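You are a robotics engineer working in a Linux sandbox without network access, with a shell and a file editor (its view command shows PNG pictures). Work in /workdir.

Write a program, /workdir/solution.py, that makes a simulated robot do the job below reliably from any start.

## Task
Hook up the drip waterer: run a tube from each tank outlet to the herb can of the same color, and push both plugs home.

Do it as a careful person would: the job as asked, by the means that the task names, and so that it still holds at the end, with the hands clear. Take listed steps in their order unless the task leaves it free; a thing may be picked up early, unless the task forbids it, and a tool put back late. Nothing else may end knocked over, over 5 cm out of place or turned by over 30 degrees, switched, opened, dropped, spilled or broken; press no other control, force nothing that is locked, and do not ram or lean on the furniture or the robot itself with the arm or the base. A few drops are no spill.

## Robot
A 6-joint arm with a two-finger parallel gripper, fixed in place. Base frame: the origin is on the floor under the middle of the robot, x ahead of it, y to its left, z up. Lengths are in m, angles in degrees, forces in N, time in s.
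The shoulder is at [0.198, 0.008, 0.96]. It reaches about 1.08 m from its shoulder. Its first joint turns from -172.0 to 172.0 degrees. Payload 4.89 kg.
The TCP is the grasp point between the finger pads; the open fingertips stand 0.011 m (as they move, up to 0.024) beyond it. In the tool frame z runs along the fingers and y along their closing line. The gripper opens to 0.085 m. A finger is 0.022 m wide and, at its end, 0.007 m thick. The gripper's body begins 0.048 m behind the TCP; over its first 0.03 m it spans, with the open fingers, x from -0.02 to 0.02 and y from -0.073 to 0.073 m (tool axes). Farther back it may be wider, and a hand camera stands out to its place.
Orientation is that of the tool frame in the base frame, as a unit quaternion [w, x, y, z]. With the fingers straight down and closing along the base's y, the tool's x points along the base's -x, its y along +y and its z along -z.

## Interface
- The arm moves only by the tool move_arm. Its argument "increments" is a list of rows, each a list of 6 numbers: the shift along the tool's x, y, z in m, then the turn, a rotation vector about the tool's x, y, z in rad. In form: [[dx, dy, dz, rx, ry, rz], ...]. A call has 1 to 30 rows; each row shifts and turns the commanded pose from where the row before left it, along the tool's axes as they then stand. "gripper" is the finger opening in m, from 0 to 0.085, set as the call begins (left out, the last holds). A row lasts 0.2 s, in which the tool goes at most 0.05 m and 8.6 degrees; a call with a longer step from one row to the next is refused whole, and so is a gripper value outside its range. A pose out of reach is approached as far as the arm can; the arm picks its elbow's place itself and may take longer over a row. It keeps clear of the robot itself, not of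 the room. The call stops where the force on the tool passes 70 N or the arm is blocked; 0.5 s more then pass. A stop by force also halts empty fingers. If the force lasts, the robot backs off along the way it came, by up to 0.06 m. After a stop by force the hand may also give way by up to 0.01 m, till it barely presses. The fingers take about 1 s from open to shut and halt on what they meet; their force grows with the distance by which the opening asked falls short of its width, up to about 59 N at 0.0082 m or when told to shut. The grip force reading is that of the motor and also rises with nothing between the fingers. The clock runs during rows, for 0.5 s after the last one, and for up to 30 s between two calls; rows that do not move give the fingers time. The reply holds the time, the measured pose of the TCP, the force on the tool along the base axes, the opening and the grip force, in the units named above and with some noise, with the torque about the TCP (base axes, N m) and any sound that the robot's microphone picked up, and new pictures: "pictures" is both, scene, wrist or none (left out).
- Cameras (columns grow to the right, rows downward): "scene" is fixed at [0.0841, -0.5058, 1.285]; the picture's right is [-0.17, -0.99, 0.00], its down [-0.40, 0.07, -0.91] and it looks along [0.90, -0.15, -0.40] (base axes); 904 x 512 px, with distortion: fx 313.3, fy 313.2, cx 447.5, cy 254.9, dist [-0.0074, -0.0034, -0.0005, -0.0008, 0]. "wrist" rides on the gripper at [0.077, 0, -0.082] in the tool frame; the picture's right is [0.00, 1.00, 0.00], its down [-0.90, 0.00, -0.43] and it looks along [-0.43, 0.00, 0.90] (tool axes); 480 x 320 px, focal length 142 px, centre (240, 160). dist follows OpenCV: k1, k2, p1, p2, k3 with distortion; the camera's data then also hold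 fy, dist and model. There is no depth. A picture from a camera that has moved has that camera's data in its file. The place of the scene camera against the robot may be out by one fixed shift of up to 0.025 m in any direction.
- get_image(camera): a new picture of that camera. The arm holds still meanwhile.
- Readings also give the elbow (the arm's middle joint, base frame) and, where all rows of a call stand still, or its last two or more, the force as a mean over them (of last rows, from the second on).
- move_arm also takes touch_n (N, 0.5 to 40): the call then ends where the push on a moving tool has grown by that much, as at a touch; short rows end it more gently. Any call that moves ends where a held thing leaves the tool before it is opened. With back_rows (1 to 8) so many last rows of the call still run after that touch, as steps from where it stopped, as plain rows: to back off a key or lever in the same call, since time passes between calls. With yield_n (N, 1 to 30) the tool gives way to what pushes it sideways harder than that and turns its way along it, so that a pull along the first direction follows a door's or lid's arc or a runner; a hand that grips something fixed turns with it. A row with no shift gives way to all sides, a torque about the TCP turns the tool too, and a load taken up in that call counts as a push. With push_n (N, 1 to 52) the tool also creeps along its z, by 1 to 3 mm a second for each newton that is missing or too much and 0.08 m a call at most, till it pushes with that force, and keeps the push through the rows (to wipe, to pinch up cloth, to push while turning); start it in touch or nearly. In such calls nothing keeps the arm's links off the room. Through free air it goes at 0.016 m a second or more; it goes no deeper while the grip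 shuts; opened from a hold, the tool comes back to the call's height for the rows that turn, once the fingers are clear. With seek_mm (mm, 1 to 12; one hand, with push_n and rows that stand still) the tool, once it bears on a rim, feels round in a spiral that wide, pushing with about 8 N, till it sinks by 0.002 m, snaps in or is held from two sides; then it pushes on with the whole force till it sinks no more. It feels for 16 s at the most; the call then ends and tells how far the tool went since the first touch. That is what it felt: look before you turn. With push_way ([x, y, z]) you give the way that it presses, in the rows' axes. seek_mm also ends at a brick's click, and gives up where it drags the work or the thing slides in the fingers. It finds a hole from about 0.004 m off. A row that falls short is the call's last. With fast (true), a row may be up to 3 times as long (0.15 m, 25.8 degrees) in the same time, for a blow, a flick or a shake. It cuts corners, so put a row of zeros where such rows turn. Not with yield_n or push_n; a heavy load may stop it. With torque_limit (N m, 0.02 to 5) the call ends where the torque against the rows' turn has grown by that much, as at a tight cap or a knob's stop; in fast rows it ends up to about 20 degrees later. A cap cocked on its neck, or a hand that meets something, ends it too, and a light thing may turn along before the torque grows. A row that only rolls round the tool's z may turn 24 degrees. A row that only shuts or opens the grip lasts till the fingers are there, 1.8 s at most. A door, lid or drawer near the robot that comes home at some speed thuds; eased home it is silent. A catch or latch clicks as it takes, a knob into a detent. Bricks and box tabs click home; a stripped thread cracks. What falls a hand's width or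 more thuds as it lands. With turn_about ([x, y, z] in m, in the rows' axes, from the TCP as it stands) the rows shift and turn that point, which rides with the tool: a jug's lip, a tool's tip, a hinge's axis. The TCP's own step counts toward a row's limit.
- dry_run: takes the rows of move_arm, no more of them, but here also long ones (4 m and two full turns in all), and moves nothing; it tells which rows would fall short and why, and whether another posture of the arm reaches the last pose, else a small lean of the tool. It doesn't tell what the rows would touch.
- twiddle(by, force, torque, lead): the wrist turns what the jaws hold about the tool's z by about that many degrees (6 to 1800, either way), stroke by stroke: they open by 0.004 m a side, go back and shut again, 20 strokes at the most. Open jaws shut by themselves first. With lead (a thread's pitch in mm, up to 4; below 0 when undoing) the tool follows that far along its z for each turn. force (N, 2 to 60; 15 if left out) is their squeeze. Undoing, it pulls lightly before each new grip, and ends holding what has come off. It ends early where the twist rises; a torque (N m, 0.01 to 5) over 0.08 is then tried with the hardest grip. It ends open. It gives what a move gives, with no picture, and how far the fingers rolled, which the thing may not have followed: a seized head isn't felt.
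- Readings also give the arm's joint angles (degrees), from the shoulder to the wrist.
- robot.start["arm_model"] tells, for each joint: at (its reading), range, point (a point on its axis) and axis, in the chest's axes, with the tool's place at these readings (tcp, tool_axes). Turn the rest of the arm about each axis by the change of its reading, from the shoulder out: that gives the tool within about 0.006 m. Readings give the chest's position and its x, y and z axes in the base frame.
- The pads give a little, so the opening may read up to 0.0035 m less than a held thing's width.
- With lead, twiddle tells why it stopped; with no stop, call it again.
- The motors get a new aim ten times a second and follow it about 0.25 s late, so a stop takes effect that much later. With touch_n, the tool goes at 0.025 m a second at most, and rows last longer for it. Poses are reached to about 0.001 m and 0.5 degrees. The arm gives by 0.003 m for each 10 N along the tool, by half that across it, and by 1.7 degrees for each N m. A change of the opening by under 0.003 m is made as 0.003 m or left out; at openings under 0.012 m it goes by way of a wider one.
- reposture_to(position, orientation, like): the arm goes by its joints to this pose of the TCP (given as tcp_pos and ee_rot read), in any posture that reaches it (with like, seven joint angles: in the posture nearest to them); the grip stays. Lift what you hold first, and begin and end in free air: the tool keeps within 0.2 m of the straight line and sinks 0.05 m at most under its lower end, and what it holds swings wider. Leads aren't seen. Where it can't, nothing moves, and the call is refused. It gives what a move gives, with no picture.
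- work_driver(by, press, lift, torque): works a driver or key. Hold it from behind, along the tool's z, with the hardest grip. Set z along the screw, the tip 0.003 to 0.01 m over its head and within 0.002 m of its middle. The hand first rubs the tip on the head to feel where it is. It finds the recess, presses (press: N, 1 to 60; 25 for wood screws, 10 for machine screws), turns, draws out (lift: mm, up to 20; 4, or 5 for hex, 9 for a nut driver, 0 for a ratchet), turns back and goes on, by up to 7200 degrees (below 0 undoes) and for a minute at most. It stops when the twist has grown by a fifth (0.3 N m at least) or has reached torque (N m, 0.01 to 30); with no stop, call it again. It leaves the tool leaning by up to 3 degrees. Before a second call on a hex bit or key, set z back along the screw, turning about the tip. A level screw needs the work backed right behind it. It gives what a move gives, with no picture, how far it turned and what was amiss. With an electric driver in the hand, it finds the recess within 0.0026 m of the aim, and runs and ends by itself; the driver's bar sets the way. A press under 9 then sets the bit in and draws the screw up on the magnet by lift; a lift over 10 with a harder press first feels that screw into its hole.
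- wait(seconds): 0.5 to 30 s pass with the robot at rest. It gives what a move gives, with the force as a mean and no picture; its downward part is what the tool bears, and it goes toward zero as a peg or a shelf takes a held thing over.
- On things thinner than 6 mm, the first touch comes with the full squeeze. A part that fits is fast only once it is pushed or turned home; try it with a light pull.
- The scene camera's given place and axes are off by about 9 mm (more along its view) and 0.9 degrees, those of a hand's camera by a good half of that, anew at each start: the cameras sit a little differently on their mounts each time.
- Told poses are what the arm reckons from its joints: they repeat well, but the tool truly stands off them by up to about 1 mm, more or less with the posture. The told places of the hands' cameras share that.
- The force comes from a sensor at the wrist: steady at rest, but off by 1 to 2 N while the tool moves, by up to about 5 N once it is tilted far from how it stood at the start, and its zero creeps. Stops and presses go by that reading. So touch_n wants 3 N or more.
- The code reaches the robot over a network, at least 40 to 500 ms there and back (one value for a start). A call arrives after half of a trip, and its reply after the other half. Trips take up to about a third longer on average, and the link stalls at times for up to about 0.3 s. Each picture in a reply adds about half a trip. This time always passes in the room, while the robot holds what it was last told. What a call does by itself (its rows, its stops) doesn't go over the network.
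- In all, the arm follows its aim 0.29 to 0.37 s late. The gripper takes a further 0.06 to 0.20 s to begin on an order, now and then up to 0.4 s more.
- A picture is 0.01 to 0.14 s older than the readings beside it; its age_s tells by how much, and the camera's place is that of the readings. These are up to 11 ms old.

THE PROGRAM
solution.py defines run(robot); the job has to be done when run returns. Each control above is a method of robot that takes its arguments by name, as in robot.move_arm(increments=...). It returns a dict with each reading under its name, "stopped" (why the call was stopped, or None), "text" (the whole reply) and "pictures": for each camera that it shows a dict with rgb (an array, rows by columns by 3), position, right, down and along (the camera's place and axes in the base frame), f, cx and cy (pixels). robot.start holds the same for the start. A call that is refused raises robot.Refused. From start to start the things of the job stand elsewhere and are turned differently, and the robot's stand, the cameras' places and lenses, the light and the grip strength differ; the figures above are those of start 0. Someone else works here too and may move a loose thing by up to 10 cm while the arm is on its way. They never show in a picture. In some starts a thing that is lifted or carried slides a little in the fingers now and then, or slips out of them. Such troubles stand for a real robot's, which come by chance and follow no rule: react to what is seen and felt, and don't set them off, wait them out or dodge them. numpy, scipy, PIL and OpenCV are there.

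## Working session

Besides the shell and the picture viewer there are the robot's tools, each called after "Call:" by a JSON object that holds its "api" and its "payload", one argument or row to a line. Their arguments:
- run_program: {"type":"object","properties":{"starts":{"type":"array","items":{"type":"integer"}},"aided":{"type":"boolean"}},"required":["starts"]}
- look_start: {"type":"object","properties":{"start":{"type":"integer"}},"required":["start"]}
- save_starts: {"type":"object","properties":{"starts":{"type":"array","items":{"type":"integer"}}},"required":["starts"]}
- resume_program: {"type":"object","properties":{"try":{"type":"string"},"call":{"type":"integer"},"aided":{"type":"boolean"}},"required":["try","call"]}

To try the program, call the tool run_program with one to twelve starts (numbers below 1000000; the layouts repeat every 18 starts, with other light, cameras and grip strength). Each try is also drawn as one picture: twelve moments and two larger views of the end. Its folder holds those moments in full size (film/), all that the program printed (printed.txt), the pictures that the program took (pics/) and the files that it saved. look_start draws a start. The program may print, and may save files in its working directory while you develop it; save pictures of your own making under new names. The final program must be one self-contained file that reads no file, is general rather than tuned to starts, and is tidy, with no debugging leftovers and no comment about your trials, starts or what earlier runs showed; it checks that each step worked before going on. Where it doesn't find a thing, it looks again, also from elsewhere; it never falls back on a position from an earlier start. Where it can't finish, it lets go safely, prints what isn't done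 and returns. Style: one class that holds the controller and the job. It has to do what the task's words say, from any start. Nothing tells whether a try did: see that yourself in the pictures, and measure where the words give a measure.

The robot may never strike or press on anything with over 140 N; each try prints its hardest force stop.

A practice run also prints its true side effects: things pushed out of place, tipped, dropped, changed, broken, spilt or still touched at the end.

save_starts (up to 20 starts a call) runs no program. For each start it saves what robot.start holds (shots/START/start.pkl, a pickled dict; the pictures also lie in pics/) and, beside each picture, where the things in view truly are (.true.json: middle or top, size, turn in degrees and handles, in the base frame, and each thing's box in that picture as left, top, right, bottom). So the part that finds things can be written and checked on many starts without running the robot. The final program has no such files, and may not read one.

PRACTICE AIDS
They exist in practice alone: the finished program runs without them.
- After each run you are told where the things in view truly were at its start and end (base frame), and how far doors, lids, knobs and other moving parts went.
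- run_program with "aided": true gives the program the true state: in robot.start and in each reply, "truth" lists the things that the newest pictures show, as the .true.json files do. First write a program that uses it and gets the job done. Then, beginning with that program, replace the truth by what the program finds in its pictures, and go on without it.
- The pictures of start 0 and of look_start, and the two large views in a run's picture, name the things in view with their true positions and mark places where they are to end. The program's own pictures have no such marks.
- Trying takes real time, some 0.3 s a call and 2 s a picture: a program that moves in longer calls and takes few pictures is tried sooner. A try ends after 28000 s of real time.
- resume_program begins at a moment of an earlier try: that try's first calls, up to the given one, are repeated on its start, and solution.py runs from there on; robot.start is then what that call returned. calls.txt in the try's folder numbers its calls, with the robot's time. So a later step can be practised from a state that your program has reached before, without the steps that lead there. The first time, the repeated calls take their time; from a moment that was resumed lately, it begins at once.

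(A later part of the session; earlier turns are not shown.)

```bash
cd /workdir && cat dev/parts/40_table.py
```

```text
    # Reading the table top

    def develop(self, view):
        """Adds to a view how teal each pixel is, how much it looks like a thin dark line, and where that can be told."""
        ahead, right = np.meshgrid(np.arange(-0.26, -0.02, 0.01), np.arange(-0.36, 0.37, 0.01))
        seen = self.sample(view, self.spot(ahead, right, 0)).reshape(-1, 3)
        seen = seen[seen.min(1) > max(0.6 * np.percentile(seen.min(1), 98), 20)]
        white = np.median(seen, 0) if len(seen) > 20 else np.percentile(view.rgb, 85, axis=(0, 1))
        rgb = view.rgb / np.float32(white)
        red, green, blue = np.moveaxis(cv2.GaussianBlur(rgb, (0, 0), 0.5), -1, 0)
        chroma = np.minimum(green, blue) - red - 1.2 * np.abs(green - blue)
        view.teal = np.float32(np.clip(chroma / (0.26 * np.maximum(green, 0.55)) - 0.15, 0, 1))
        shade = rgb.max(-1)
        hand = np.uint8(shade < 0.42)
        hand[:len(hand) // 2 + 10] = 0
        _, labels = cv2.connectedComponents(cv2.morphologyEx(hand, cv2.MORPH_OPEN, np.ones((7, 7), np.uint8)))
        hidden = np.isin(labels, labels[-1][labels[-1] > 0])
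        view.open = cv2.erode(np.float32(~hidden), np.ones((5, 5), np.uint8))
        flat = cv2.GaussianBlur(self.lay_flat(view, shade, 0.0), (0, 0), 1.0)
        flat = cv2.morphologyEx(flat, cv2.MORPH_CLOSE, np.ones((13, 13), np.uint8))
        ground = cv2.warpPerspective(flat, self.map_to_picture(view, 0.0), shade.shape[::-1])
        view.lit = view.open * np.float32(ground > 0.42)
        view.dark = np.float32(np.clip((ground - shade) / np.maximum(0.75 * ground - 0.15, 0.25), 0, 1)) * view.lit
        return view

    @staticmethod
    def map_grid():
        return np.meshgrid(*(np.arange(low, high, CELL) for low, high in zip(MAP_FROM, MAP_TO)), indexing="ij")

    @staticmethod
    def read(layer, places):
        """A map's values at places (ahead, right), or those of a stack of maps at (ahead, right, up)."""
        places = np.asarray(places)
        index = (places.reshape(-1, layer.ndim) - np.r_[MAP_FROM, LEVELS[0]][:layer.ndim]) / [CELL, CELL, LEVEL_STEP][:layer.ndim]
        return ndimage.map_coordinates(layer, index.T, order=1, mode="nearest").reshape(places.shape[:-1])

    def map_to_picture(self, view, up):
        pos, axes = self.camera(view)
        lens = np.array([[view.f, 0, view.centre[0]], [0, view.f, view.centre[1]], [0, 0, 1]])
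        return lens @ axes.T @ np.column_stack([*(CELL * self.waterer_axes().T[1::-1]), self.spot(*MAP_FROM, up) - pos])

    def lay_flat(self, view, image, up):
        """A view's image as a map of the level that lies this far over the table."""
        size = tuple(np.int32(np.ceil((MAP_TO - MAP_FROM) / CELL))[::-1])
        return cv2.warpPerspective(image, self.map_to_picture(view, up), size, flags=cv2.INTER_LINEAR | cv2.WARP_INVERSE_MAP)

    def weigh(self, views):
        """Adds to each view how sharply it shows each cell of the map, or that the waterer hides it."""
        grid = np.stack([*self.map_grid(), np.full_like(self.map_grid()[0], PLUG_RADIUS)], -1)
        beside = np.abs(grid[..., RIGHT]) > RAIL_HALF
        for view in views:
            eye = self.local(self.camera(view)[0])
            view.sharp = np.float32((0.25 * eye[HEIGHT] / np.sum((grid - eye) ** 2, -1)) ** 3)
            for box in BODY:
                spans = (np.array(box)[:, None] - eye) / (grid[beside] - eye)
                enters, leaves = spans.min(0).max(-1), spans.max(0).min(-1)
                view.sharp[beside] *= (enters > leaves) | (enters > 1) | (leaves < 0)

    def blend(self, views, image, mask, up, unseen=0.0):
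        """What the views agree on for one level: their images laid flat, each counting as much as it is sharp."""
        total, weight = 1e-4 * unseen, 1e-4
        for view in views:
            share = view.sharp * (self.lay_flat(view, mask(view), up) > 0.99)
            total, weight = total + share * self.lay_flat(view, image(view), up), weight + share
        return total / weight

    def find_plugs(self, views):
        """The plugs that lie about: a teal body with a dark tip before it and a black tube behind it."""
        ahead, right = self.map_grid()
        on_table = ((ahead < -0.006) | (np.abs(right) > RAIL_HALF + 0.005)) & (np.abs(right) < 0.46)
        seated = (ahead > -0.025) & np.any([np.abs(right - self.seat(s)[RIGHT]) < 0.015 for s in self.filled if s < SOCKETS], 0)
        turns = rad(np.arange(0, 360, 6))
        along, across = self.unit(turns), self.unit(turns + np.pi / 2)
        centres, fits = [], []
        for up in PLUG_RADIUS + np.array([0, 0.005, 0.011, 0.018])[:1 if len(views) == 1 else 4]:
            teal = self.blend(views, lambda view: view.teal, lambda view: view.open, up)
            dark = self.blend(views, lambda view: view.dark, lambda view: view.open, up)
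            core = (cv2.blur(teal, (5, 5)) > 0.6) & on_table & ~(seated & (up > 0.015))
            places = np.stack([ahead[core], right[core]], -1)

            def mean(layer, lengthwise, sideways):
                return np.mean([self.read(layer, places[:, None] + u * along + v * across)
                                for u in lengthwise for v in sideways], 0)

            centres.append(np.c_[places, np.full(len(places), up)])
            fits.append(mean(teal, (-0.009, -0.003, 0.003, 0.009), (-0.005, 0, 0.005))
                        + 0.35 * mean(dark, (-0.016, -0.019), (-0.002, 0.002)) + 0.3 * mean(dark, (-0.024, -0.029, -0.034, -0.039), (0,))
                        + 0.15 * mean(dark, (0.018,), (0,)) - 0.1 * mean(dark, (0.028, 0.033), (0,))
                        - 0.15 * mean(teal, (-0.006, 0.006), (-0.012, 0.012)) - 0.3 * mean(teal, (-0.017, 0.019), (-0.004, 0.004))
                        - 10 * (up - PLUG_RADIUS))
        centres, fit = np.concatenate(centres), np.concatenate(fits)
        centres, ups = centres[:, :2], centres[:, 2]
        plugs = []
        while fit.size and fit.max() > 0.85 and len(plugs) < 2 * SOCKETS - len(self.filled):
            i, k = np.unravel_index(np.argmax(fit), fit.shape)
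            near = (np.linalg.norm(centres - centres[i], axis=1) < 0.006) & (ups == ups[i])
            share = np.where(near[:, None] & (along @ along[k] > 0.95), np.maximum(fit - fit[i, k] + 0.08, 0), 0)
            way = share.sum(0) @ along
            plugs.append(Rec(at=share.sum(1) @ centres / share.sum(), turn=np.arctan2(way[1], way[0]), up=ups[i], fit=fit[i, k]))
            eye = np.average([self.local(self.camera(view)[0]) for view in views], 0,
                             [self.read(view.sharp, centres[i]) for view in views])
            slant = (ups - ups[i])[:, None] * (centres[i] - eye[:2]) / eye[2]
            for reach in (-0.005, 0, 0.005):
                offset = (centres + slant)[:, None] + reach * along - centres[i]
                fit[np.hypot(np.maximum(np.abs(offset @ along[k]) - 0.006, 0), offset @ across[k]) < 0.0115] = 0
        return plugs

    def follow(self, chart, plug):
        """Follows the tube from a plug to a little past its middle, in all likely ways at once.

        Gives, for each step, the states (ahead, right, up, heading, length, cost) and the state before each.
        """
        bends, climbs = (x.ravel() for x in np.meshgrid(rad(np.array([0, -5, 5, -11, 11, -18, 18, -27, 27])), [0, -0.002, 0.002]))
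        tail = plug.at - PLUG_HALF * self.unit(plug.turn)
        state = np.array([[*(tail + side * self.unit(plug.turn + np.pi / 2)), plug.up + lift, plug.turn + np.pi, 0,
                           (side / 0.003) ** 2 + (lift / 0.005) ** 2]
                          for side in (-0.002, 0, 0.002) for lift in (-0.004, -0.002, 0, 0.002, 0.004, 0.008)])
        history = [(state, np.zeros(len(state), int))]
        for n in range(1, int((TUBE_LENGTH / 2 + 0.04) / STRIDE)):
            parent = np.repeat(np.arange(len(state)), len(bends))
            bend, climb = np.tile(bends, len(state)), np.tile(climbs, len(state))
            state = state[parent]
            state[:, 3] += bend
            state[:, :2] += STRIDE * self.unit(state[:, 3])
            state[:, 2] += climb
            state[:, 4] += np.hypot(STRIDE, climb)
            supple = rad(14 + 16 * np.exp(-((state[:, 4] - TUBE_LENGTH / 2) / 0.035) ** 2))
            state[:, 5] += (self.read(chart, state[:, :3]) * min(n / 4, 1) + (bend / supple) ** 2 + 100 * np.abs(climb)
                            + 10 * (state[:, 2] < 0.001))
            order = np.argsort(state[:, 5])[:6000]
            cells = np.round(state[order, :3] / [CELL, CELL, 0.004]) @ [1e9, 1e6, 1e3] + np.round(state[order, 3] / rad(8)) % 360
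            keep = order[np.sort(np.unique(cells, return_index=True)[1])[:700]]
            state = state[keep]
            history.append((state, parent[keep]))
        return history

    def trace_tubes(self, chart, plugs):
        """For any two plugs that may share a tube, how unlikely that is and its course; for each plug, its tube's start."""
        histories = [self.follow(chart, plug) for plug in plugs]
        half = round(TUBE_LENGTH / 2 / STRIDE)

        def meeting_point(state, side):
            return np.c_[state[:, :3] / 0.004, side * self.unit(state[:, 3]) / rad(25),
                         side * (state[:, 4] - TUBE_LENGTH / 2) / 0.012, np.sqrt(state[:, 5]) * (side > 0)]

        def course(history, n, i):
            places = []
            for state, parents in history[n::-1]:
                places.append(state[i, :3])
                i = parents[i]
            return np.array(places)

        routes = {}
        for i, history in enumerate(histories):
            names = [(n, k) for n in range(half - 10, len(history)) for k in range(len(history[n][0]))]
            tree = cKDTree(meeting_point(np.concatenate([state for state, _ in history[half - 10:]]), 1))
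            for j, other in enumerate(histories):
                state = other[half - 1][0]
                apart, found = tree.query(meeting_point(state, -1), distance_upper_bound=np.sqrt(2 * ALONE))
                k = np.argmin(apart ** 2 + state[:, 5])
                cost = apart[k] ** 2 + state[k, 5]
                if i != j and cost < routes.get((i, j), (2 * ALONE,))[0]:
                    way = np.concatenate([course(history, *names[found[k]])[::-1], course(other, half - 1, k)[1:]])
                    routes[i, j], routes[j, i] = (cost, way), (cost, way[::-1])
        stubs = [course(history, half - 10, 0)[::-1] for history in histories]
        return {pair: route for pair, route in routes.items() if pair[0] < pair[1]}, stubs

    @staticmethod
    def pair_up(count, routes):
        """The likely ways to pair the plugs, best first, as (cost, pairs). No two tubes can share a stretch."""
        def shared(one, other):
            return max(np.sum(cdist(one * [1, 1, 0.6], other * [1, 1, 0.6]).min(1) < 0.0025) - 4, 0) * 0.8

        clash = {(p, q): shared(routes[p][1], routes[q][1]) for p in routes for q in routes if p[0] < q[0]}
        ways = [(0.0, [], tuple(range(count)))]
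        least = [min([ALONE] + [cost / 2 for pair, (cost, _) in routes.items() if i in pair]) for i in range(count)]
        for first in range(count):
            grown = [way for way in ways if first not in way[2]]
            for cost, pairs, left in ways:
                if first in left:
                    grown.append((cost + ALONE, pairs, left[1:]))
                    grown += [(cost + routes[first, other][0] + sum(clash[pair, (first, other)] for pair in pairs),
                               pairs + [(first, other)], tuple(k for k in left[1:] if k != other))
                              for other in left if (first, other) in routes]
            ways = sorted(grown, key=lambda way: way[0] + sum(least[k] for k in way[2]))[:400]
        return [way[:2] for way in ways]

    def measure_heights(self, views, course):
        """Sets a course's heights to those at which the views agree best on the dark line."""
        way = np.gradient(ndimage.gaussian_filter1d(course[:, :2], 1.5, axis=0, mode="nearest"), axis=0)
        normal = np.c_[self.unit(np.arctan2(way[:, 1], way[:, 0]) + np.pi / 2), np.zeros(len(way))]
        lifts, sides = np.arange(-0.006, 0.0061, 0.0005), np.arange(-0.007, 0.0071, 0.001)
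        sight = course - self.local(np.mean([self.camera(view)[0] for view in views], 0))
        sight[:, 1] = 0
        points = (course[:, None, None] + lifts[:, None, None] * (sight / sight[:, 2:])[:, None, None]
                  + sides[:, None] * normal[:, None, None])
        world = self.spot(*np.moveaxis(points.reshape(len(course), -1, 3), -1, 0))
        darks = np.array([self.sample(view, world, view.dark) for view in views])
        weights = np.array([self.read(view.sharp, course[:, :2])[:, None] * self.sample(view, world, view.lit).min(1)[:, None]
                            for view in views]) + 1e-9
        mean = (weights * darks).sum(0) / weights.sum(0)
        misfit = (weights * (darks - mean) ** 2).sum(0).reshape(points.shape[:-1]).sum(-1)
        misfit = ndimage.gaussian_filter1d(misfit, 2.0, axis=0, mode="nearest") + 2e-3 * (lifts / 0.003) ** 2
        return course + lifts[np.argmin(misfit, 1)][:, None] * sight / sight[:, 2:]

    @staticmethod
    def crossings(one, other):
        """By how much one tube lies higher than the other, at each place where they cross."""
        apart = cdist(one.line[:, :2], other.line[:, :2])
        zones, count = ndimage.label(apart < 0.006)

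        def height(tube, middle, gaps):
            near = slice(max(middle - 9, 0), middle + 10)
            return np.average(tube.line[near, 2], weights=(gaps[near] > 0.006) + 0.05)

        rises = []
        for zone in range(1, count + 1):
            i, j = np.int32(ndimage.center_of_mass(zones == zone))
            heights = height(one, i, apart.min(1)), height(other, j, apart.min(0))
            if apart[zones == zone].min() < 0.003 and max(heights) > 0.004:
                rises.append(heights[0] - heights[1])
        return rises

    def same_place(self, plug, other):
        return np.linalg.norm(plug.at - other.at) < 0.005 and abs(self.wrap(plug.turn - other.turn)) < rad(10)

    def read_table(self, views, can):
        """The loose plugs and their tubes. The plug in the given can's socket, if any, takes part too."""
        self.weigh(views)
        loose = self.find_plugs(views)
        seated = [] if can is None else [Rec(at=self.seat(can)[:2], turn=0.0, up=RAIL_HEIGHT)]
        plugs = seated + loose
        chart = np.stack([self.blend(views, lambda view: np.minimum(2.5 * (1 - view.dark) ** 2, 2.5 - 2 * view.teal),
                                     lambda view: view.lit, up, unseen=0.7) for up in LEVELS], -1)
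        routes, stubs = self.trace_tubes(chart, plugs)
        for (i, j), (cost, course) in routes.items():
            if seated and i == 0:
                cost += sum(odds for other, odds in self.strangers if self.same_place(other, plugs[j]))
            else:
                cost += 25 * max(np.linalg.norm(plugs[i].at - plugs[j].at) - 0.05, 0)
            routes[i, j] = cost, course
        ways = self.pair_up(len(plugs), routes)
        total, pairs = ways[0]
        for i, plug in enumerate(plugs):
            plug.partner, plug.course, plug.doubt, plug.over_partner = None, stubs[i], 1.0, 0.0
            plug.odds = [(other, min([cost - total for cost, way in ways if (min(i, j), max(i, j)) in way] + [25]))
                         for j, other in enumerate(plugs) if j != i]
        tubes = []
        for i, j in pairs:
            doubt = max([np.exp((total - cost) / 6) for cost, way in ways if (i, j) not in way] + [0])
            course = self.measure_heights(views, routes[i, j][1])
            for one, other, way in ((i, j, course), (j, i, course[::-1])):
                plugs[one].partner, plugs[one].course, plugs[one].doubt = plugs[other], way, doubt
                plugs[one].cost = routes[i, j][0]
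            tubes.append(Rec(ends=[plugs[i], plugs[j]]))
        tubes += [Rec(ends=[plug]) for plug in plugs if plug.partner is None]
        for tube in tubes:
            axes = [[[*(end.at + u * self.unit(end.turn)), end.up] for u in np.arange(0.02, -0.02, -STRIDE)] for end in tube.ends]
            tube.line = np.concatenate([axes[0], tube.ends[0].course] + [axis[::-1] for axis in axes[1:]])
            for end, way in zip(tube.ends, (1, -1)):
                end.tube = tube
                if end.partner:
                    end.over_partner = sum(self.crossings(Rec(line=tube.line[::way][:42]), Rec(line=tube.line[::-way][:42])))
        for tube in tubes:
            rises = [(other, rise) for other in tubes if other is not tube for rise in self.crossings(tube, other)]
            tube.lies_under = [other for other, rise in rises if rise < 0.0015]
        dark = self.blend(views, lambda view: view.dark, lambda view: view.lit, TUBE_RADIUS + 0.001)
        scene = Rec(loose=loose, seated=(seated or [None])[0], tubes=tubes, dark=dark, views=views)
        self.show(scene)
        return scene

    def sweep(self, stops):
        """Pictures of the table from these stops (ahead, right, up, tilt), beginning on the hand's side."""
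        self.to_aisle(0.15)
        views = []
        for ahead, right, up, tilt in stops[::1 if self.pose[RIGHT] < 0 else -1]:
            pose = self.within_reach(np.array([ahead, right, up, 0, rad(tilt), 0]))
            if pose[AHEAD] < AISLE + 0.02 or abs(pose[RIGHT]) > RAIL_HALF + 0.085:
                way = [self.changed(end, ahead=AISLE) for end in (self.pose, pose) if end[AHEAD] > AISLE + 0.02]
                reply = self.travel(*way, pose, step=0.04, rest=2, gripper=0.016, pictures="wrist")
                views.append(self.develop(self.view_after(reply)))
        self.to_aisle()
        return views

    def look_over_table(self, can=None):
        """Reads the table top; where a plug or its partner is missing, it looks again from elsewhere."""
        stops = [(-0.14, -0.29, 0.15, 8), (-0.18, -0.145, 0.15, 2), (-0.14, 0, 0.15, 8), (-0.18, 0.145, 0.15, 2),
                 (-0.14, 0.29, 0.15, 8)]
        flanks = [[(0.06, side * 0.335, 0.17, 0)] * (side in self.flanks) for side in (-1, 1)]
        more = [(0.0, -0.36, 0.15, 8), (-0.20, -0.35, 0.13, 0), (-0.15, -0.21, 0.11, 14), (-0.15, -0.07, 0.11, 14),
                (-0.15, 0.07, 0.11, 14), (-0.15, 0.21, 0.11, 14), (-0.20, 0.35, 0.13, 0), (0.0, 0.36, 0.15, 8)]
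        views = []
        for again in range(2 if self.puzzled else 4):
            views = views + self.sweep(more) if again % 2 else self.sweep(flanks[0] + stops + flanks[1])
            scene = self.read_table(views, can)
            self.puzzled = len(scene.loose) < 2 * SOCKETS - len(self.filled) or any(plug.partner is None for plug in scene.loose)
            if not self.puzzled:
                break
        self.flanks = {np.sign(plug.at[RIGHT]) for plug in scene.loose if plug.at[AHEAD] > -0.03 and abs(plug.at[RIGHT]) > RAIL_HALF}
        return scene

    def measure_plug(self, view, middle, pitches):
        """Fits the outline of a plug that points ahead and should be at this place.

        Gives how well it fits, its pitch, and how far it is off across the line of sight, with that direction.
        """
        ahead, side = self.waterer_axes().T[:2]
        centre = self.spot(*middle)
        eye, _ = self.camera(view)
        distance = np.linalg.norm(centre - eye)
        sight = (centre - eye) / distance
        across = np.cross(side, sight) / np.linalg.norm(np.cross(side, sight))
        side_on = np.cross(sight, across)
        cell = 0.0004
        patch = self.sample(view, centre + np.arange(-75, 76)[:, None, None] * cell * across
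                            + np.arange(-45, 46)[None, :, None] * cell * side_on)
        grey = np.median((patch / np.maximum(patch.mean(-1, keepdims=True), 1))[:, np.r_[:20, -20:0]].reshape(-1, 3), 0)
        red, green, blue = np.moveaxis(patch[:, 22:-22] / np.float32(np.clip(grey, 0.85, 1.15)), -1, 0)
        chroma = np.minimum(green, blue) - red - 0.7 * np.abs(green - blue)
        teal = np.clip(chroma / max(np.percentile(chroma[:, 12:-12], 80), 10), 0, 1)
        rim = self.unit(np.arange(16) * np.pi / 8)
        fits = []
        for pitch in pitches:
            axis = ahead * np.cos(pitch) + UP * np.sin(pitch)
            outline = np.zeros((101, 39), np.float32)
            for ends, radius, paint in ((PLUG_BODY, PLUG_RADIUS + 0.0002, 1), ((-0.024, PLUG_BODY[0]), 0.004, 0)):
                points = (np.array(ends)[:, None, None] * axis + radius * rim @ [side, np.cross(axis, side)]).reshape(-1, 3)
                flat = np.c_[points @ side_on, points @ across] * (distance / (distance + points @ sight))[:, None]
                cv2.fillConvexPoly(outline, cv2.convexHull(np.int32(np.round((flat / cell + [19, 50]) * 16))), paint, shift=4)
            match = cv2.matchTemplate(teal, cv2.GaussianBlur(outline, (0, 0), 1.8), cv2.TM_CCOEFF_NORMED).max(1)
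            fits.append((match.max(), pitch, (np.argmax(match) - 25) * cell))
        score, pitch, offset = max(fits)
        return Rec(score=score, pitch=pitch, offset=offset, way=across @ self.waterer_axes())
```

```bash
cd /workdir && cat dev/parts/50_plan.py
```

```text
    # Room for the hand

    @staticmethod
    def hand_points(opening):
        """Points on the outside of the hand, in the tool's axes."""
        half = opening / 2
        outline = np.array([(FINGER_REACH, -0.011, 0.011, half + FINGER_THICKNESS), (-0.010, -0.011, 0.011, half + 0.014),
                            (-0.028, -0.018, 0.018, half + 0.032), (-0.060, -0.02, 0.02, 0.066), (-0.068, -0.04, 0.095, 0.05),
                            (-0.100, -0.07, 0.095, 0.045), (-0.140, -0.07, 0.06, 0.045), (-0.240, -0.05, 0.05, 0.05)])
        depths = np.r_[np.arange(FINGER_REACH, -0.07, -0.006), np.arange(-0.07, -0.24, -0.015)]
        front, back, side = (np.interp(-depths, -outline[:, 0], outline[:, k])[:, None, None] for k in (1, 2, 3))
        x = front + (back - front) * np.linspace(0, 1, 4)[:, None]
        y = side * np.linspace(-1, 1, 5)
        return np.stack(np.broadcast_arrays(x, y, depths[:, None, None]), -1).reshape(-1, 3)

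    def clearance(self, pose, opening, apart_from=None):
        """How far the hand stays from the waterer and from the plugs that are home."""
        pos, axes = self.tool_at(pose)
        points = self.local(pos + self.hand_points(opening) @ axes.T)[:, None]
        boxes = BODY + [(self.seat(socket) - [0.03, 0.008, 0.008], self.seat(socket) + [0.01, 0.008, 0.008])
                        for socket in self.filled - {apart_from}]
        low, high = np.moveaxis(np.array(boxes, float), 1, 0)
        return np.linalg.norm(np.maximum(np.maximum(low - points, points - high), 0), axis=-1).min()

    def footprint(self, at, turn, inner, outer, lengthwise):
        across = np.linspace(inner, outer, 5)
        return (at + np.linspace(*lengthwise, 9)[:, None, None] * self.unit(turn)
                + np.r_[-across, across][:, None] * self.unit(turn + np.pi / 2)).reshape(-1, 2)

    def from_plugs(self, points, plugs):
        """How far the nearest of these points is from the skin of these plugs."""
        least = 1.0
        for plug in plugs:
            along, across = (np.abs((points - plug.at) @ self.unit(plug.turn + angle)) for angle in (0, np.pi / 2))
            for half, radius in ((PLUG_NOSE + 0.001, PLUG_RADIUS), (PLUG_HALF, 0.0035)):
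                outside = np.stack([along - half, across - radius])
                least = min(least, (np.linalg.norm(np.maximum(outside, 0), axis=0) + np.minimum(outside.max(0), 0)).min())
        return least

    @staticmethod
    def from_tubes(points, tubes):
        """How far the nearest of these points is from the skin of these tubes, seen from above."""
        return min([cdist(points, tube.line[:, :2]).min() - TUBE_RADIUS for tube in tubes] + [1.0])

    @staticmethod
    def over_table(at, margin):
        return at[AHEAD] > TABLE_FRONT + margin and TABLE_LEFT + margin < at[RIGHT] < TABLE_RIGHT - margin

    def setbacks_at(self, at):
        return sum(np.linalg.norm(at - place) < 0.012 for place in self.setbacks)

    def hooked_up(self):
        return [can for can, outlet in self.outlet_of.items() if {can, outlet} <= self.filled]

    def arc_spans(self, cans):
        """For each of these cans, between which places (right) its tube runs when it is hooked up."""
        return [np.sort([self.seat(can)[RIGHT], self.seat(self.outlet_of[can])[RIGHT]]) + [-0.06, 0.06] for can in cans]

    def under_arcs(self, right, other):
        """Whether tubes stand out from the waterer anywhere between these two places."""
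        return any(low < max(right, other) and high > min(right, other)
                   for low, high in self.arc_spans(self.filled & set(self.outlet_of)))

    def snags_at(self, pose):
        pos, axes = self.tool_at(pose)
        return self.local(pos + SNAGS @ axes.T)

    def depth_in_arcs(self, pose):
        """How deep the fingers or their knuckles reach into the room that the hooked-up tubes take."""
        snags = self.snags_at(pose)
        return max([min(ahead - ARC_FRONT, ARC_TOP - up, right - low, high - right)
                    for low, high in self.arc_spans(self.hooked_up()) for ahead, right, up in snags] + [0.0])

    def among_arcs(self, at):
        """How deep a place lies where tubes that are hooked up may run low enough to get behind a finger."""
        return max([min(at[AHEAD] + 0.085, 0.11 - abs(at[RIGHT] - self.seat(can)[RIGHT])) for can in self.hooked_up()] + [-1.0])

    # Choosing what to take and where to put it

    def pinch_risk(self, scene, plug):
        """The risk that the fingers meet something else as they come down beside a plug, and their best opening."""
        plugs = [other for other in scene.loose if other is not plug]
        tubes = [tube for tube in scene.tubes if tube is not plug.tube]
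        options = []
        for opening in (0.030, 0.026, 0.022):
            ground = self.footprint(plug.at, plug.turn, 0.0105, opening / 2 + FINGER_THICKNESS, (-0.017, 0.008))
            options.append(((0.030 - opening) * 60 + max(0.003 - self.from_plugs(ground, plugs), 0) * 700
                            + 1.5 * (self.from_tubes(ground, tubes) < 0.001), opening))
        risk, opening = min(options)
        return (risk + 2.5 * self.setbacks_at(plug.at) + np.clip(400 * self.among_arcs(plug.at), 0, 8)
                + 3 * (self.from_tubes(plug.at[None], plug.tube.lies_under) < 0.012)), opening

    def socket_pose(self, socket, tilt, spare=0.015):
        """The hand's pose with a plug home in this socket, rolled as little as the arm's reach allows."""
        for roll in rad(np.array([0, -8, 8, -16, 16, -24, 24])):
            pose = np.r_[self.seat(socket), 0, tilt, roll]
            if self.reachable(pose, spare):
                return pose
        return None

    def plan_grip(self, scene, plug, socket):
        """The least risky way to take a plug off the table so that the hand can bring it to the socket."""
        risk, opening = self.pinch_risk(scene, plug)
        risk += 150 * (plug.up - PLUG_RADIUS)
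        best = Rec(risk=np.inf)
        for tilt in rad(np.array([18, 12, 24, 30, 35])):
            end = self.socket_pose(socket, tilt)
            for roll in rad(np.array([0, -6, 6])):
                pose = np.r_[plug.at, plug.up, plug.turn, tilt, roll]
                if end is not None and self.reachable(pose) and (room := self.clearance(pose, opening)) > 0.004:
                    cost = risk + abs(tilt - rad(18)) * 3 + abs(roll) * 6 + max(0.012 - room, 0) * 100 + abs(end[ROLL]) * 2
                    if cost < best.risk:
                        best = Rec(plug=plug, socket=socket, pose=pose, opening=opening, risk=cost)
                    break
        return best

    def plan_starts(self, scene):
        """The ways to begin the next tube, best first. The row of cans fills outward from where it was begun and the
        tubes keep their order from left to right, so that each one's other plug trails where the hand can get at it."""
        done = [socket for socket in self.filled if socket < SOCKETS]
        sockets = [s for s in range(SOCKETS) if s not in done and (not done or s + 1 in done or s - 1 in done)]
        options = []
        for socket in sockets:
            target = self.seat(socket)[RIGHT]
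            side = np.sign(socket - np.mean(done)) if done else 0
            for plug in scene.loose:
                other = plug.partner or plug
                lag = other.at[RIGHT] - target
                crowding = min(max(0.085 - (lag * side if done else abs(lag)), 0), max(0.22 - abs(lag), 0))
                rest = [p for p in scene.loose if p.tube is not plug.tube]
                on_left = sum(p.at[RIGHT] < (plug.at[RIGHT] + other.at[RIGHT]) / 2 for p in rest) / 2
                out_of_order = abs(on_left - sum(s not in done for s in range(socket)))
                passed = sum((p.at[RIGHT] - target) * (p.at[RIGHT] - plug.at[RIGHT]) < 0 for p in rest)
                covered = sum(abs(p.at[RIGHT] - target) < 0.05 and p.at[AHEAD] > -0.06 for p in rest)
                outer_plug = (other.at[RIGHT] - plug.at[RIGHT]) * np.sign(lag) < 0
                cost = (crowding * 40 + out_of_order * 1.2 + passed * 0.6 + covered * 0.8 + abs(plug.at[RIGHT] - target) * 4
                        + plug.doubt + outer_plug * 1.5 + 2 * min(len(plug.tube.lies_under), 2)
                        + (0 if done else (socket - SOCKETS // 2) ** 2 * 0.25))
                options.append((cost, socket, plug))
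        starts = []
        for cost, socket, plug in sorted(options, key=lambda option: option[0])[:12]:
            grip = self.plan_grip(scene, plug, socket)
            starts.append(Rec(plug=plug, grip=grip, wish=cost, cost=cost + grip.risk))
        return sorted(starts, key=lambda start: start.cost)

    def plan_hold(self, scene, plug, wish, farthest=TUBE_LENGTH / 2 - 0.022, flips=(False, True)):
        """Where to take a plug's tube: as near the wished distance behind the plug as there is room for the fingers.

        The hand faces the plug, or away from it when flipped."""
        course = plug.course
        others = [tube for tube in scene.tubes if tube is not plug.tube]
        smooth = ndimage.gaussian_filter1d(course, 1.0, axis=0, mode="nearest")
        best = Rec(risk=np.inf)
        for n in range(3, min(len(course) - 3, int(farthest / STRIDE))):
            at, way = smooth[n, :2], smooth[n - 3] - smooth[n + 3]
            toward = np.arctan2(way[1], way[0])
            up = PLUG_RADIUS - 0.0005 + max(np.median(course[n - 2:n + 3, 2]) - 0.005, 0)
            near = others + [Rec(line=course[np.abs(np.arange(len(course)) - n) > 7])]
            base = (abs(n * STRIDE - wish) * 40 + 40 * (up - PLUG_RADIUS) + 2.5 * self.setbacks_at(at)
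                    + np.clip(400 * self.among_arcs(at), 0, 8)
                    + 3 * (1 - self.read(scene.dark, course[n - 1:n + 2, :2]).mean()) * (up < 0.012))
            if base > best.risk or not self.over_table(at, 0.008):
                continue
            for opening in (0.018, 0.012):
                ground = self.footprint(at, toward, 0.0, opening / 2 + FINGER_THICKNESS, (-FINGER_HALF, FINGER_HALF))
                risk = (base + (0.018 - opening) * 100 + max(0.002 - self.from_plugs(ground, scene.loose), 0) * 1000
                        + min(max(0.002 - self.from_tubes(ground, near), 0) * 900, 4))
                for flipped in flips:
                    turn = self.wrap(toward + np.pi * flipped)
                    pose = np.r_[at + (FINGER_HALF + 0.0045 - PLUG_NOSE) * self.unit(turn), up, turn, 0, 0]
                    cost = risk + 0.1 * abs(turn)
                    if cost < best.risk and self.reachable(pose) and self.clearance(pose, opening) > 0.006:
                        best = Rec(plug=plug, pose=pose, flipped=flipped, at=at, opening=opening, risk=cost,
                                   behind=PLUG_HALF + n * STRIDE)
        return best

    @staticmethod
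    def bend_of(plug):
        return plug.course[min(round(TUBE_LENGTH / 2 / STRIDE), len(plug.course) - 1), :2]

    def swing_way(self, hold, angle, slide):
        """The hand's poses as it swings a leg about the tube's bend. It goes a bit farther than the plug, which lags."""
        bend = self.bend_of(hold.plug)
        arm = hold.pose[:2] - bend
        way = []
        for share in np.linspace(0, 1, 5):
            swung = share * angle * (1.1 + 2 * hold.behind)
            place = bend + min(2 * share, 1) * slide + np.linalg.norm(arm) * self.unit(np.arctan2(arm[1], arm[0]) + swung)
            turn = np.clip(hold.pose[TURN] + swung, *self.turn_range(hold.pose))
            way.append(self.within_reach(np.r_[place, hold.pose[HEIGHT] + 0.010 + 0.15 * hold.behind, turn, 0, 0]))
        return way

    def plan_swing(self, scene, hold, side):
        """How to swing the held leg about the tube's bend, and slide it lengthwise, so that its plug can be taken.

        Of two equal ways, the one toward this side is chosen. The more has been tried in vain, the farther it goes."""
        plug = hold.plug
        bend = self.bend_of(plug)
        leg = plug.at - bend
        way = leg / np.linalg.norm(leg)
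        anchored = plug.partner is not None and plug.partner is scene.seated
        plugs = [other for other in scene.loose if other.tube is not plug.tube]
        tubes = [tube for tube in scene.tubes if tube is not plug.tube]
        options = []
        for angle in rad(np.array([0, -12, 12, -20, 20, -28, 28, -38, 38, -50, 50, -65, 65, -80, 80, -100, 100])):
            for slide in (0,) if anchored else (0, 0.03, -0.03, -0.06, -0.09):
                at = bend + slide * way + np.linalg.norm(leg) * self.unit(np.arctan2(leg[1], leg[0]) + angle)
                turn = self.wrap(plug.turn + angle)
                mates = [Rec(at=plug.partner.at + slide * way, turn=plug.partner.turn)] if plug.partner and not anchored else []
                pose = np.r_[at, PLUG_RADIUS, turn, rad(18), 0]
                ground = self.footprint(at, turn, 0, 0.025, (-0.03, 0.025))
                cost = (abs(angle) * 1.2 + abs(slide) * 12 - 0.4 * side * np.sign(at[RIGHT] - plug.at[RIGHT])
                        + max(0.015 - self.from_plugs(ground, plugs + mates), 0) * 200
                        + max(0.006 - self.from_tubes(ground, tubes), 0) * 200
                        + max(0.025 - self.clearance(pose, 0.03), 0) * 300 + np.clip(self.among_arcs(at) + 0.025, 0, 0.05) * 150
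                        + max(-0.18 - at[AHEAD], 0) * 60 + 20 * (not self.over_table(at, 0.04))
                        + 20 * (not self.reachable(pose, 0.02)) + 8 * (slide < 0 and not self.over_table(bend + slide * way, -0.02))
                        + max(min(0.03 + 0.02 * self.in_vain, 0.12) - np.linalg.norm(at - plug.at), 0) * 150)
                if plug.partner:
                    other_leg = plug.partner.at - bend
                    across = np.array([-other_leg[1], other_leg[0]]) / np.linalg.norm(other_leg)
                    before, after = (hold.at - bend) @ across, (at - bend - slide * way) @ across
                    cost += 12 * (before * np.sign(after) < -0.005) + max(0.06 - abs(after), 0) * 60
                poses = self.swing_way(hold, angle, slide * way)
                depths = [self.depth_in_arcs(pose) for pose in poses]
                options.append(Rec(cost=cost + (max(depths) - depths[0]) * 100, way=poses, angle=angle, slide=slide * way))
        return min(options, key=lambda option: option.cost)

    def plan_lift(self, scene):
        """How to take, beside its bend, a loose tube that lies on the one being hooked up, or else one on top of that."""
        own = scene.seated.tube
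        options = [Rec(risk=np.inf)]
        for indirect, tubes in enumerate((own.lies_under, [top for cover in own.lies_under for top in cover.lies_under])):
            for tube in tubes:
                for plug in tube.ends if tube is not own and len(tube.ends) == 2 else []:
                    hold = self.plan_hold(scene, plug, TUBE_LENGTH / 2 - 0.038, flips=[False])
                    hold.risk += 1.5 * indirect + 3 * any(top is not own for top in tube.lies_under)
                    options.append(hold)
        return min(options, key=lambda hold: hold.risk)

    def plan_landing(self, scene, hold):
        """Where to lay a tube that is held beside its bend, off the one being hooked up: its plugs' place and heading."""
        tube, own = hold.plug.tube, scene.seated.tube
        tubes = [other for other in scene.tubes if other is not tube and other is not own]
        plugs = [other for other in scene.loose if other.tube is not tube]
        side = np.sign(tube.line[:, RIGHT].mean() - scene.seated.at[RIGHT])
        best = Rec(cost=np.inf)
        for turn in rad(np.array([0, -30, 30, -60, 60, -90, 90])):
            for at in np.mgrid[-0.075:-0.2:-0.035, -0.34:0.39:0.02].reshape(2, -1).T:
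                bend = at - (TUBE_LENGTH / 2 + 0.01) * self.unit(turn)
                if not self.over_table(bend, 0.015):
                    continue
                body, head = self.footprint(at, turn, 0, 0.03, (-0.19, 0.02)), self.footprint(at, turn, 0, 0.04, (-0.02, 0.03))
                cost = (max(0.04 - self.from_tubes(body, [own]), 0) * 200 + abs(turn) * 0.5
                        + sum(max(0.08 - np.linalg.norm(other.at - at), 0) for other in plugs) * 50
                        + sum((self.from_tubes(head, [other]) < 0.004) + 0.7 * (self.from_tubes(body, [other]) < 0.01) for other in tubes)
                        + np.clip(self.among_arcs(at) + 0.05, 0, 0.05) * 100 + max(TABLE_LEFT + 0.07 - bend[RIGHT], 0) * 15
                        + abs(at[RIGHT] - scene.seated.at[RIGHT] - side * 0.2) * 4
                        + self.depth_in_arcs(np.r_[at - 0.1 * self.unit(turn), 0.02, turn, 0, 0]) * 60)
                for tilt in rad(np.array([-45, -25])):
                    touch = np.r_[at + (0.115 - hold.behind) * self.unit(turn), 0.26, turn, tilt, 0]
                    if cost + tilt * 3 < best.cost and self.reachable(touch) and self.reachable(np.r_[at, 0, turn, 0, 0]):
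                        best = Rec(cost=cost + tilt * 3, at=at, touch=touch)
        return best

    def plan_pull(self, scene, plugs):
        """How to take one of these plugs, or its tube close behind it, whichever way it lies."""
        options = [Rec(risk=np.inf)]
        for plug in plugs:
            hold = self.plan_hold(scene, plug, 0.012, 0.10)
            hold.risk += 2
            options.append(hold)
            risk, opening = self.pinch_risk(scene, plug)
            for flipped in (False, True):
                for tilt in rad(np.array([0, 15])):
                    pose = np.r_[plug.at, max(plug.up - 0.003, PLUG_RADIUS), self.wrap(plug.turn + np.pi * flipped), tilt, 0]
                    if self.reachable(pose) and (room := self.clearance(pose, opening)) > 0.004:
                        options.append(Rec(plug=plug, pose=pose, flipped=flipped, opening=opening, behind=0.0,
                                           risk=risk + tilt + 0.3 * abs(pose[TURN]) + max(0.012 - room, 0) * 100
                                           + max(plug.at[AHEAD] + 0.12, 0) * 10))
        return min(options, key=lambda option: option.risk)

    def plan_lane(self, tubes):
        """The freest stretch of the aisle, clear of these tubes, as the places (right) where it begins and ends."""
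        points = np.concatenate([tube.line[:, RIGHT] for tube in tubes] + [[]])
        free = [self.seat(can)[RIGHT] for can in range(SOCKETS) if can not in self.hooked_up()]
        options = []
        for middle in np.arange(-0.16, 0.21, 0.02):
            for way in (-1, 1):
                begin, end = middle - 0.12 * way, middle + 0.18 * way
                options.append((np.clip((0.23 - np.abs(points - middle)) / 0.08, 0, 1).sum() / 50
                                + min(abs(right - middle + 0.18 * way) for right in free) * 4
                                + 5 * (not self.reachable(np.array([AISLE, begin, 0.38, 0, 0, 0]), 0.04))
                                + 5 * (not self.reachable(np.array([AISLE, end, 0.05, 0, 0, 0]), 0.04)), begin, end))
        return min(options)[1:]
```

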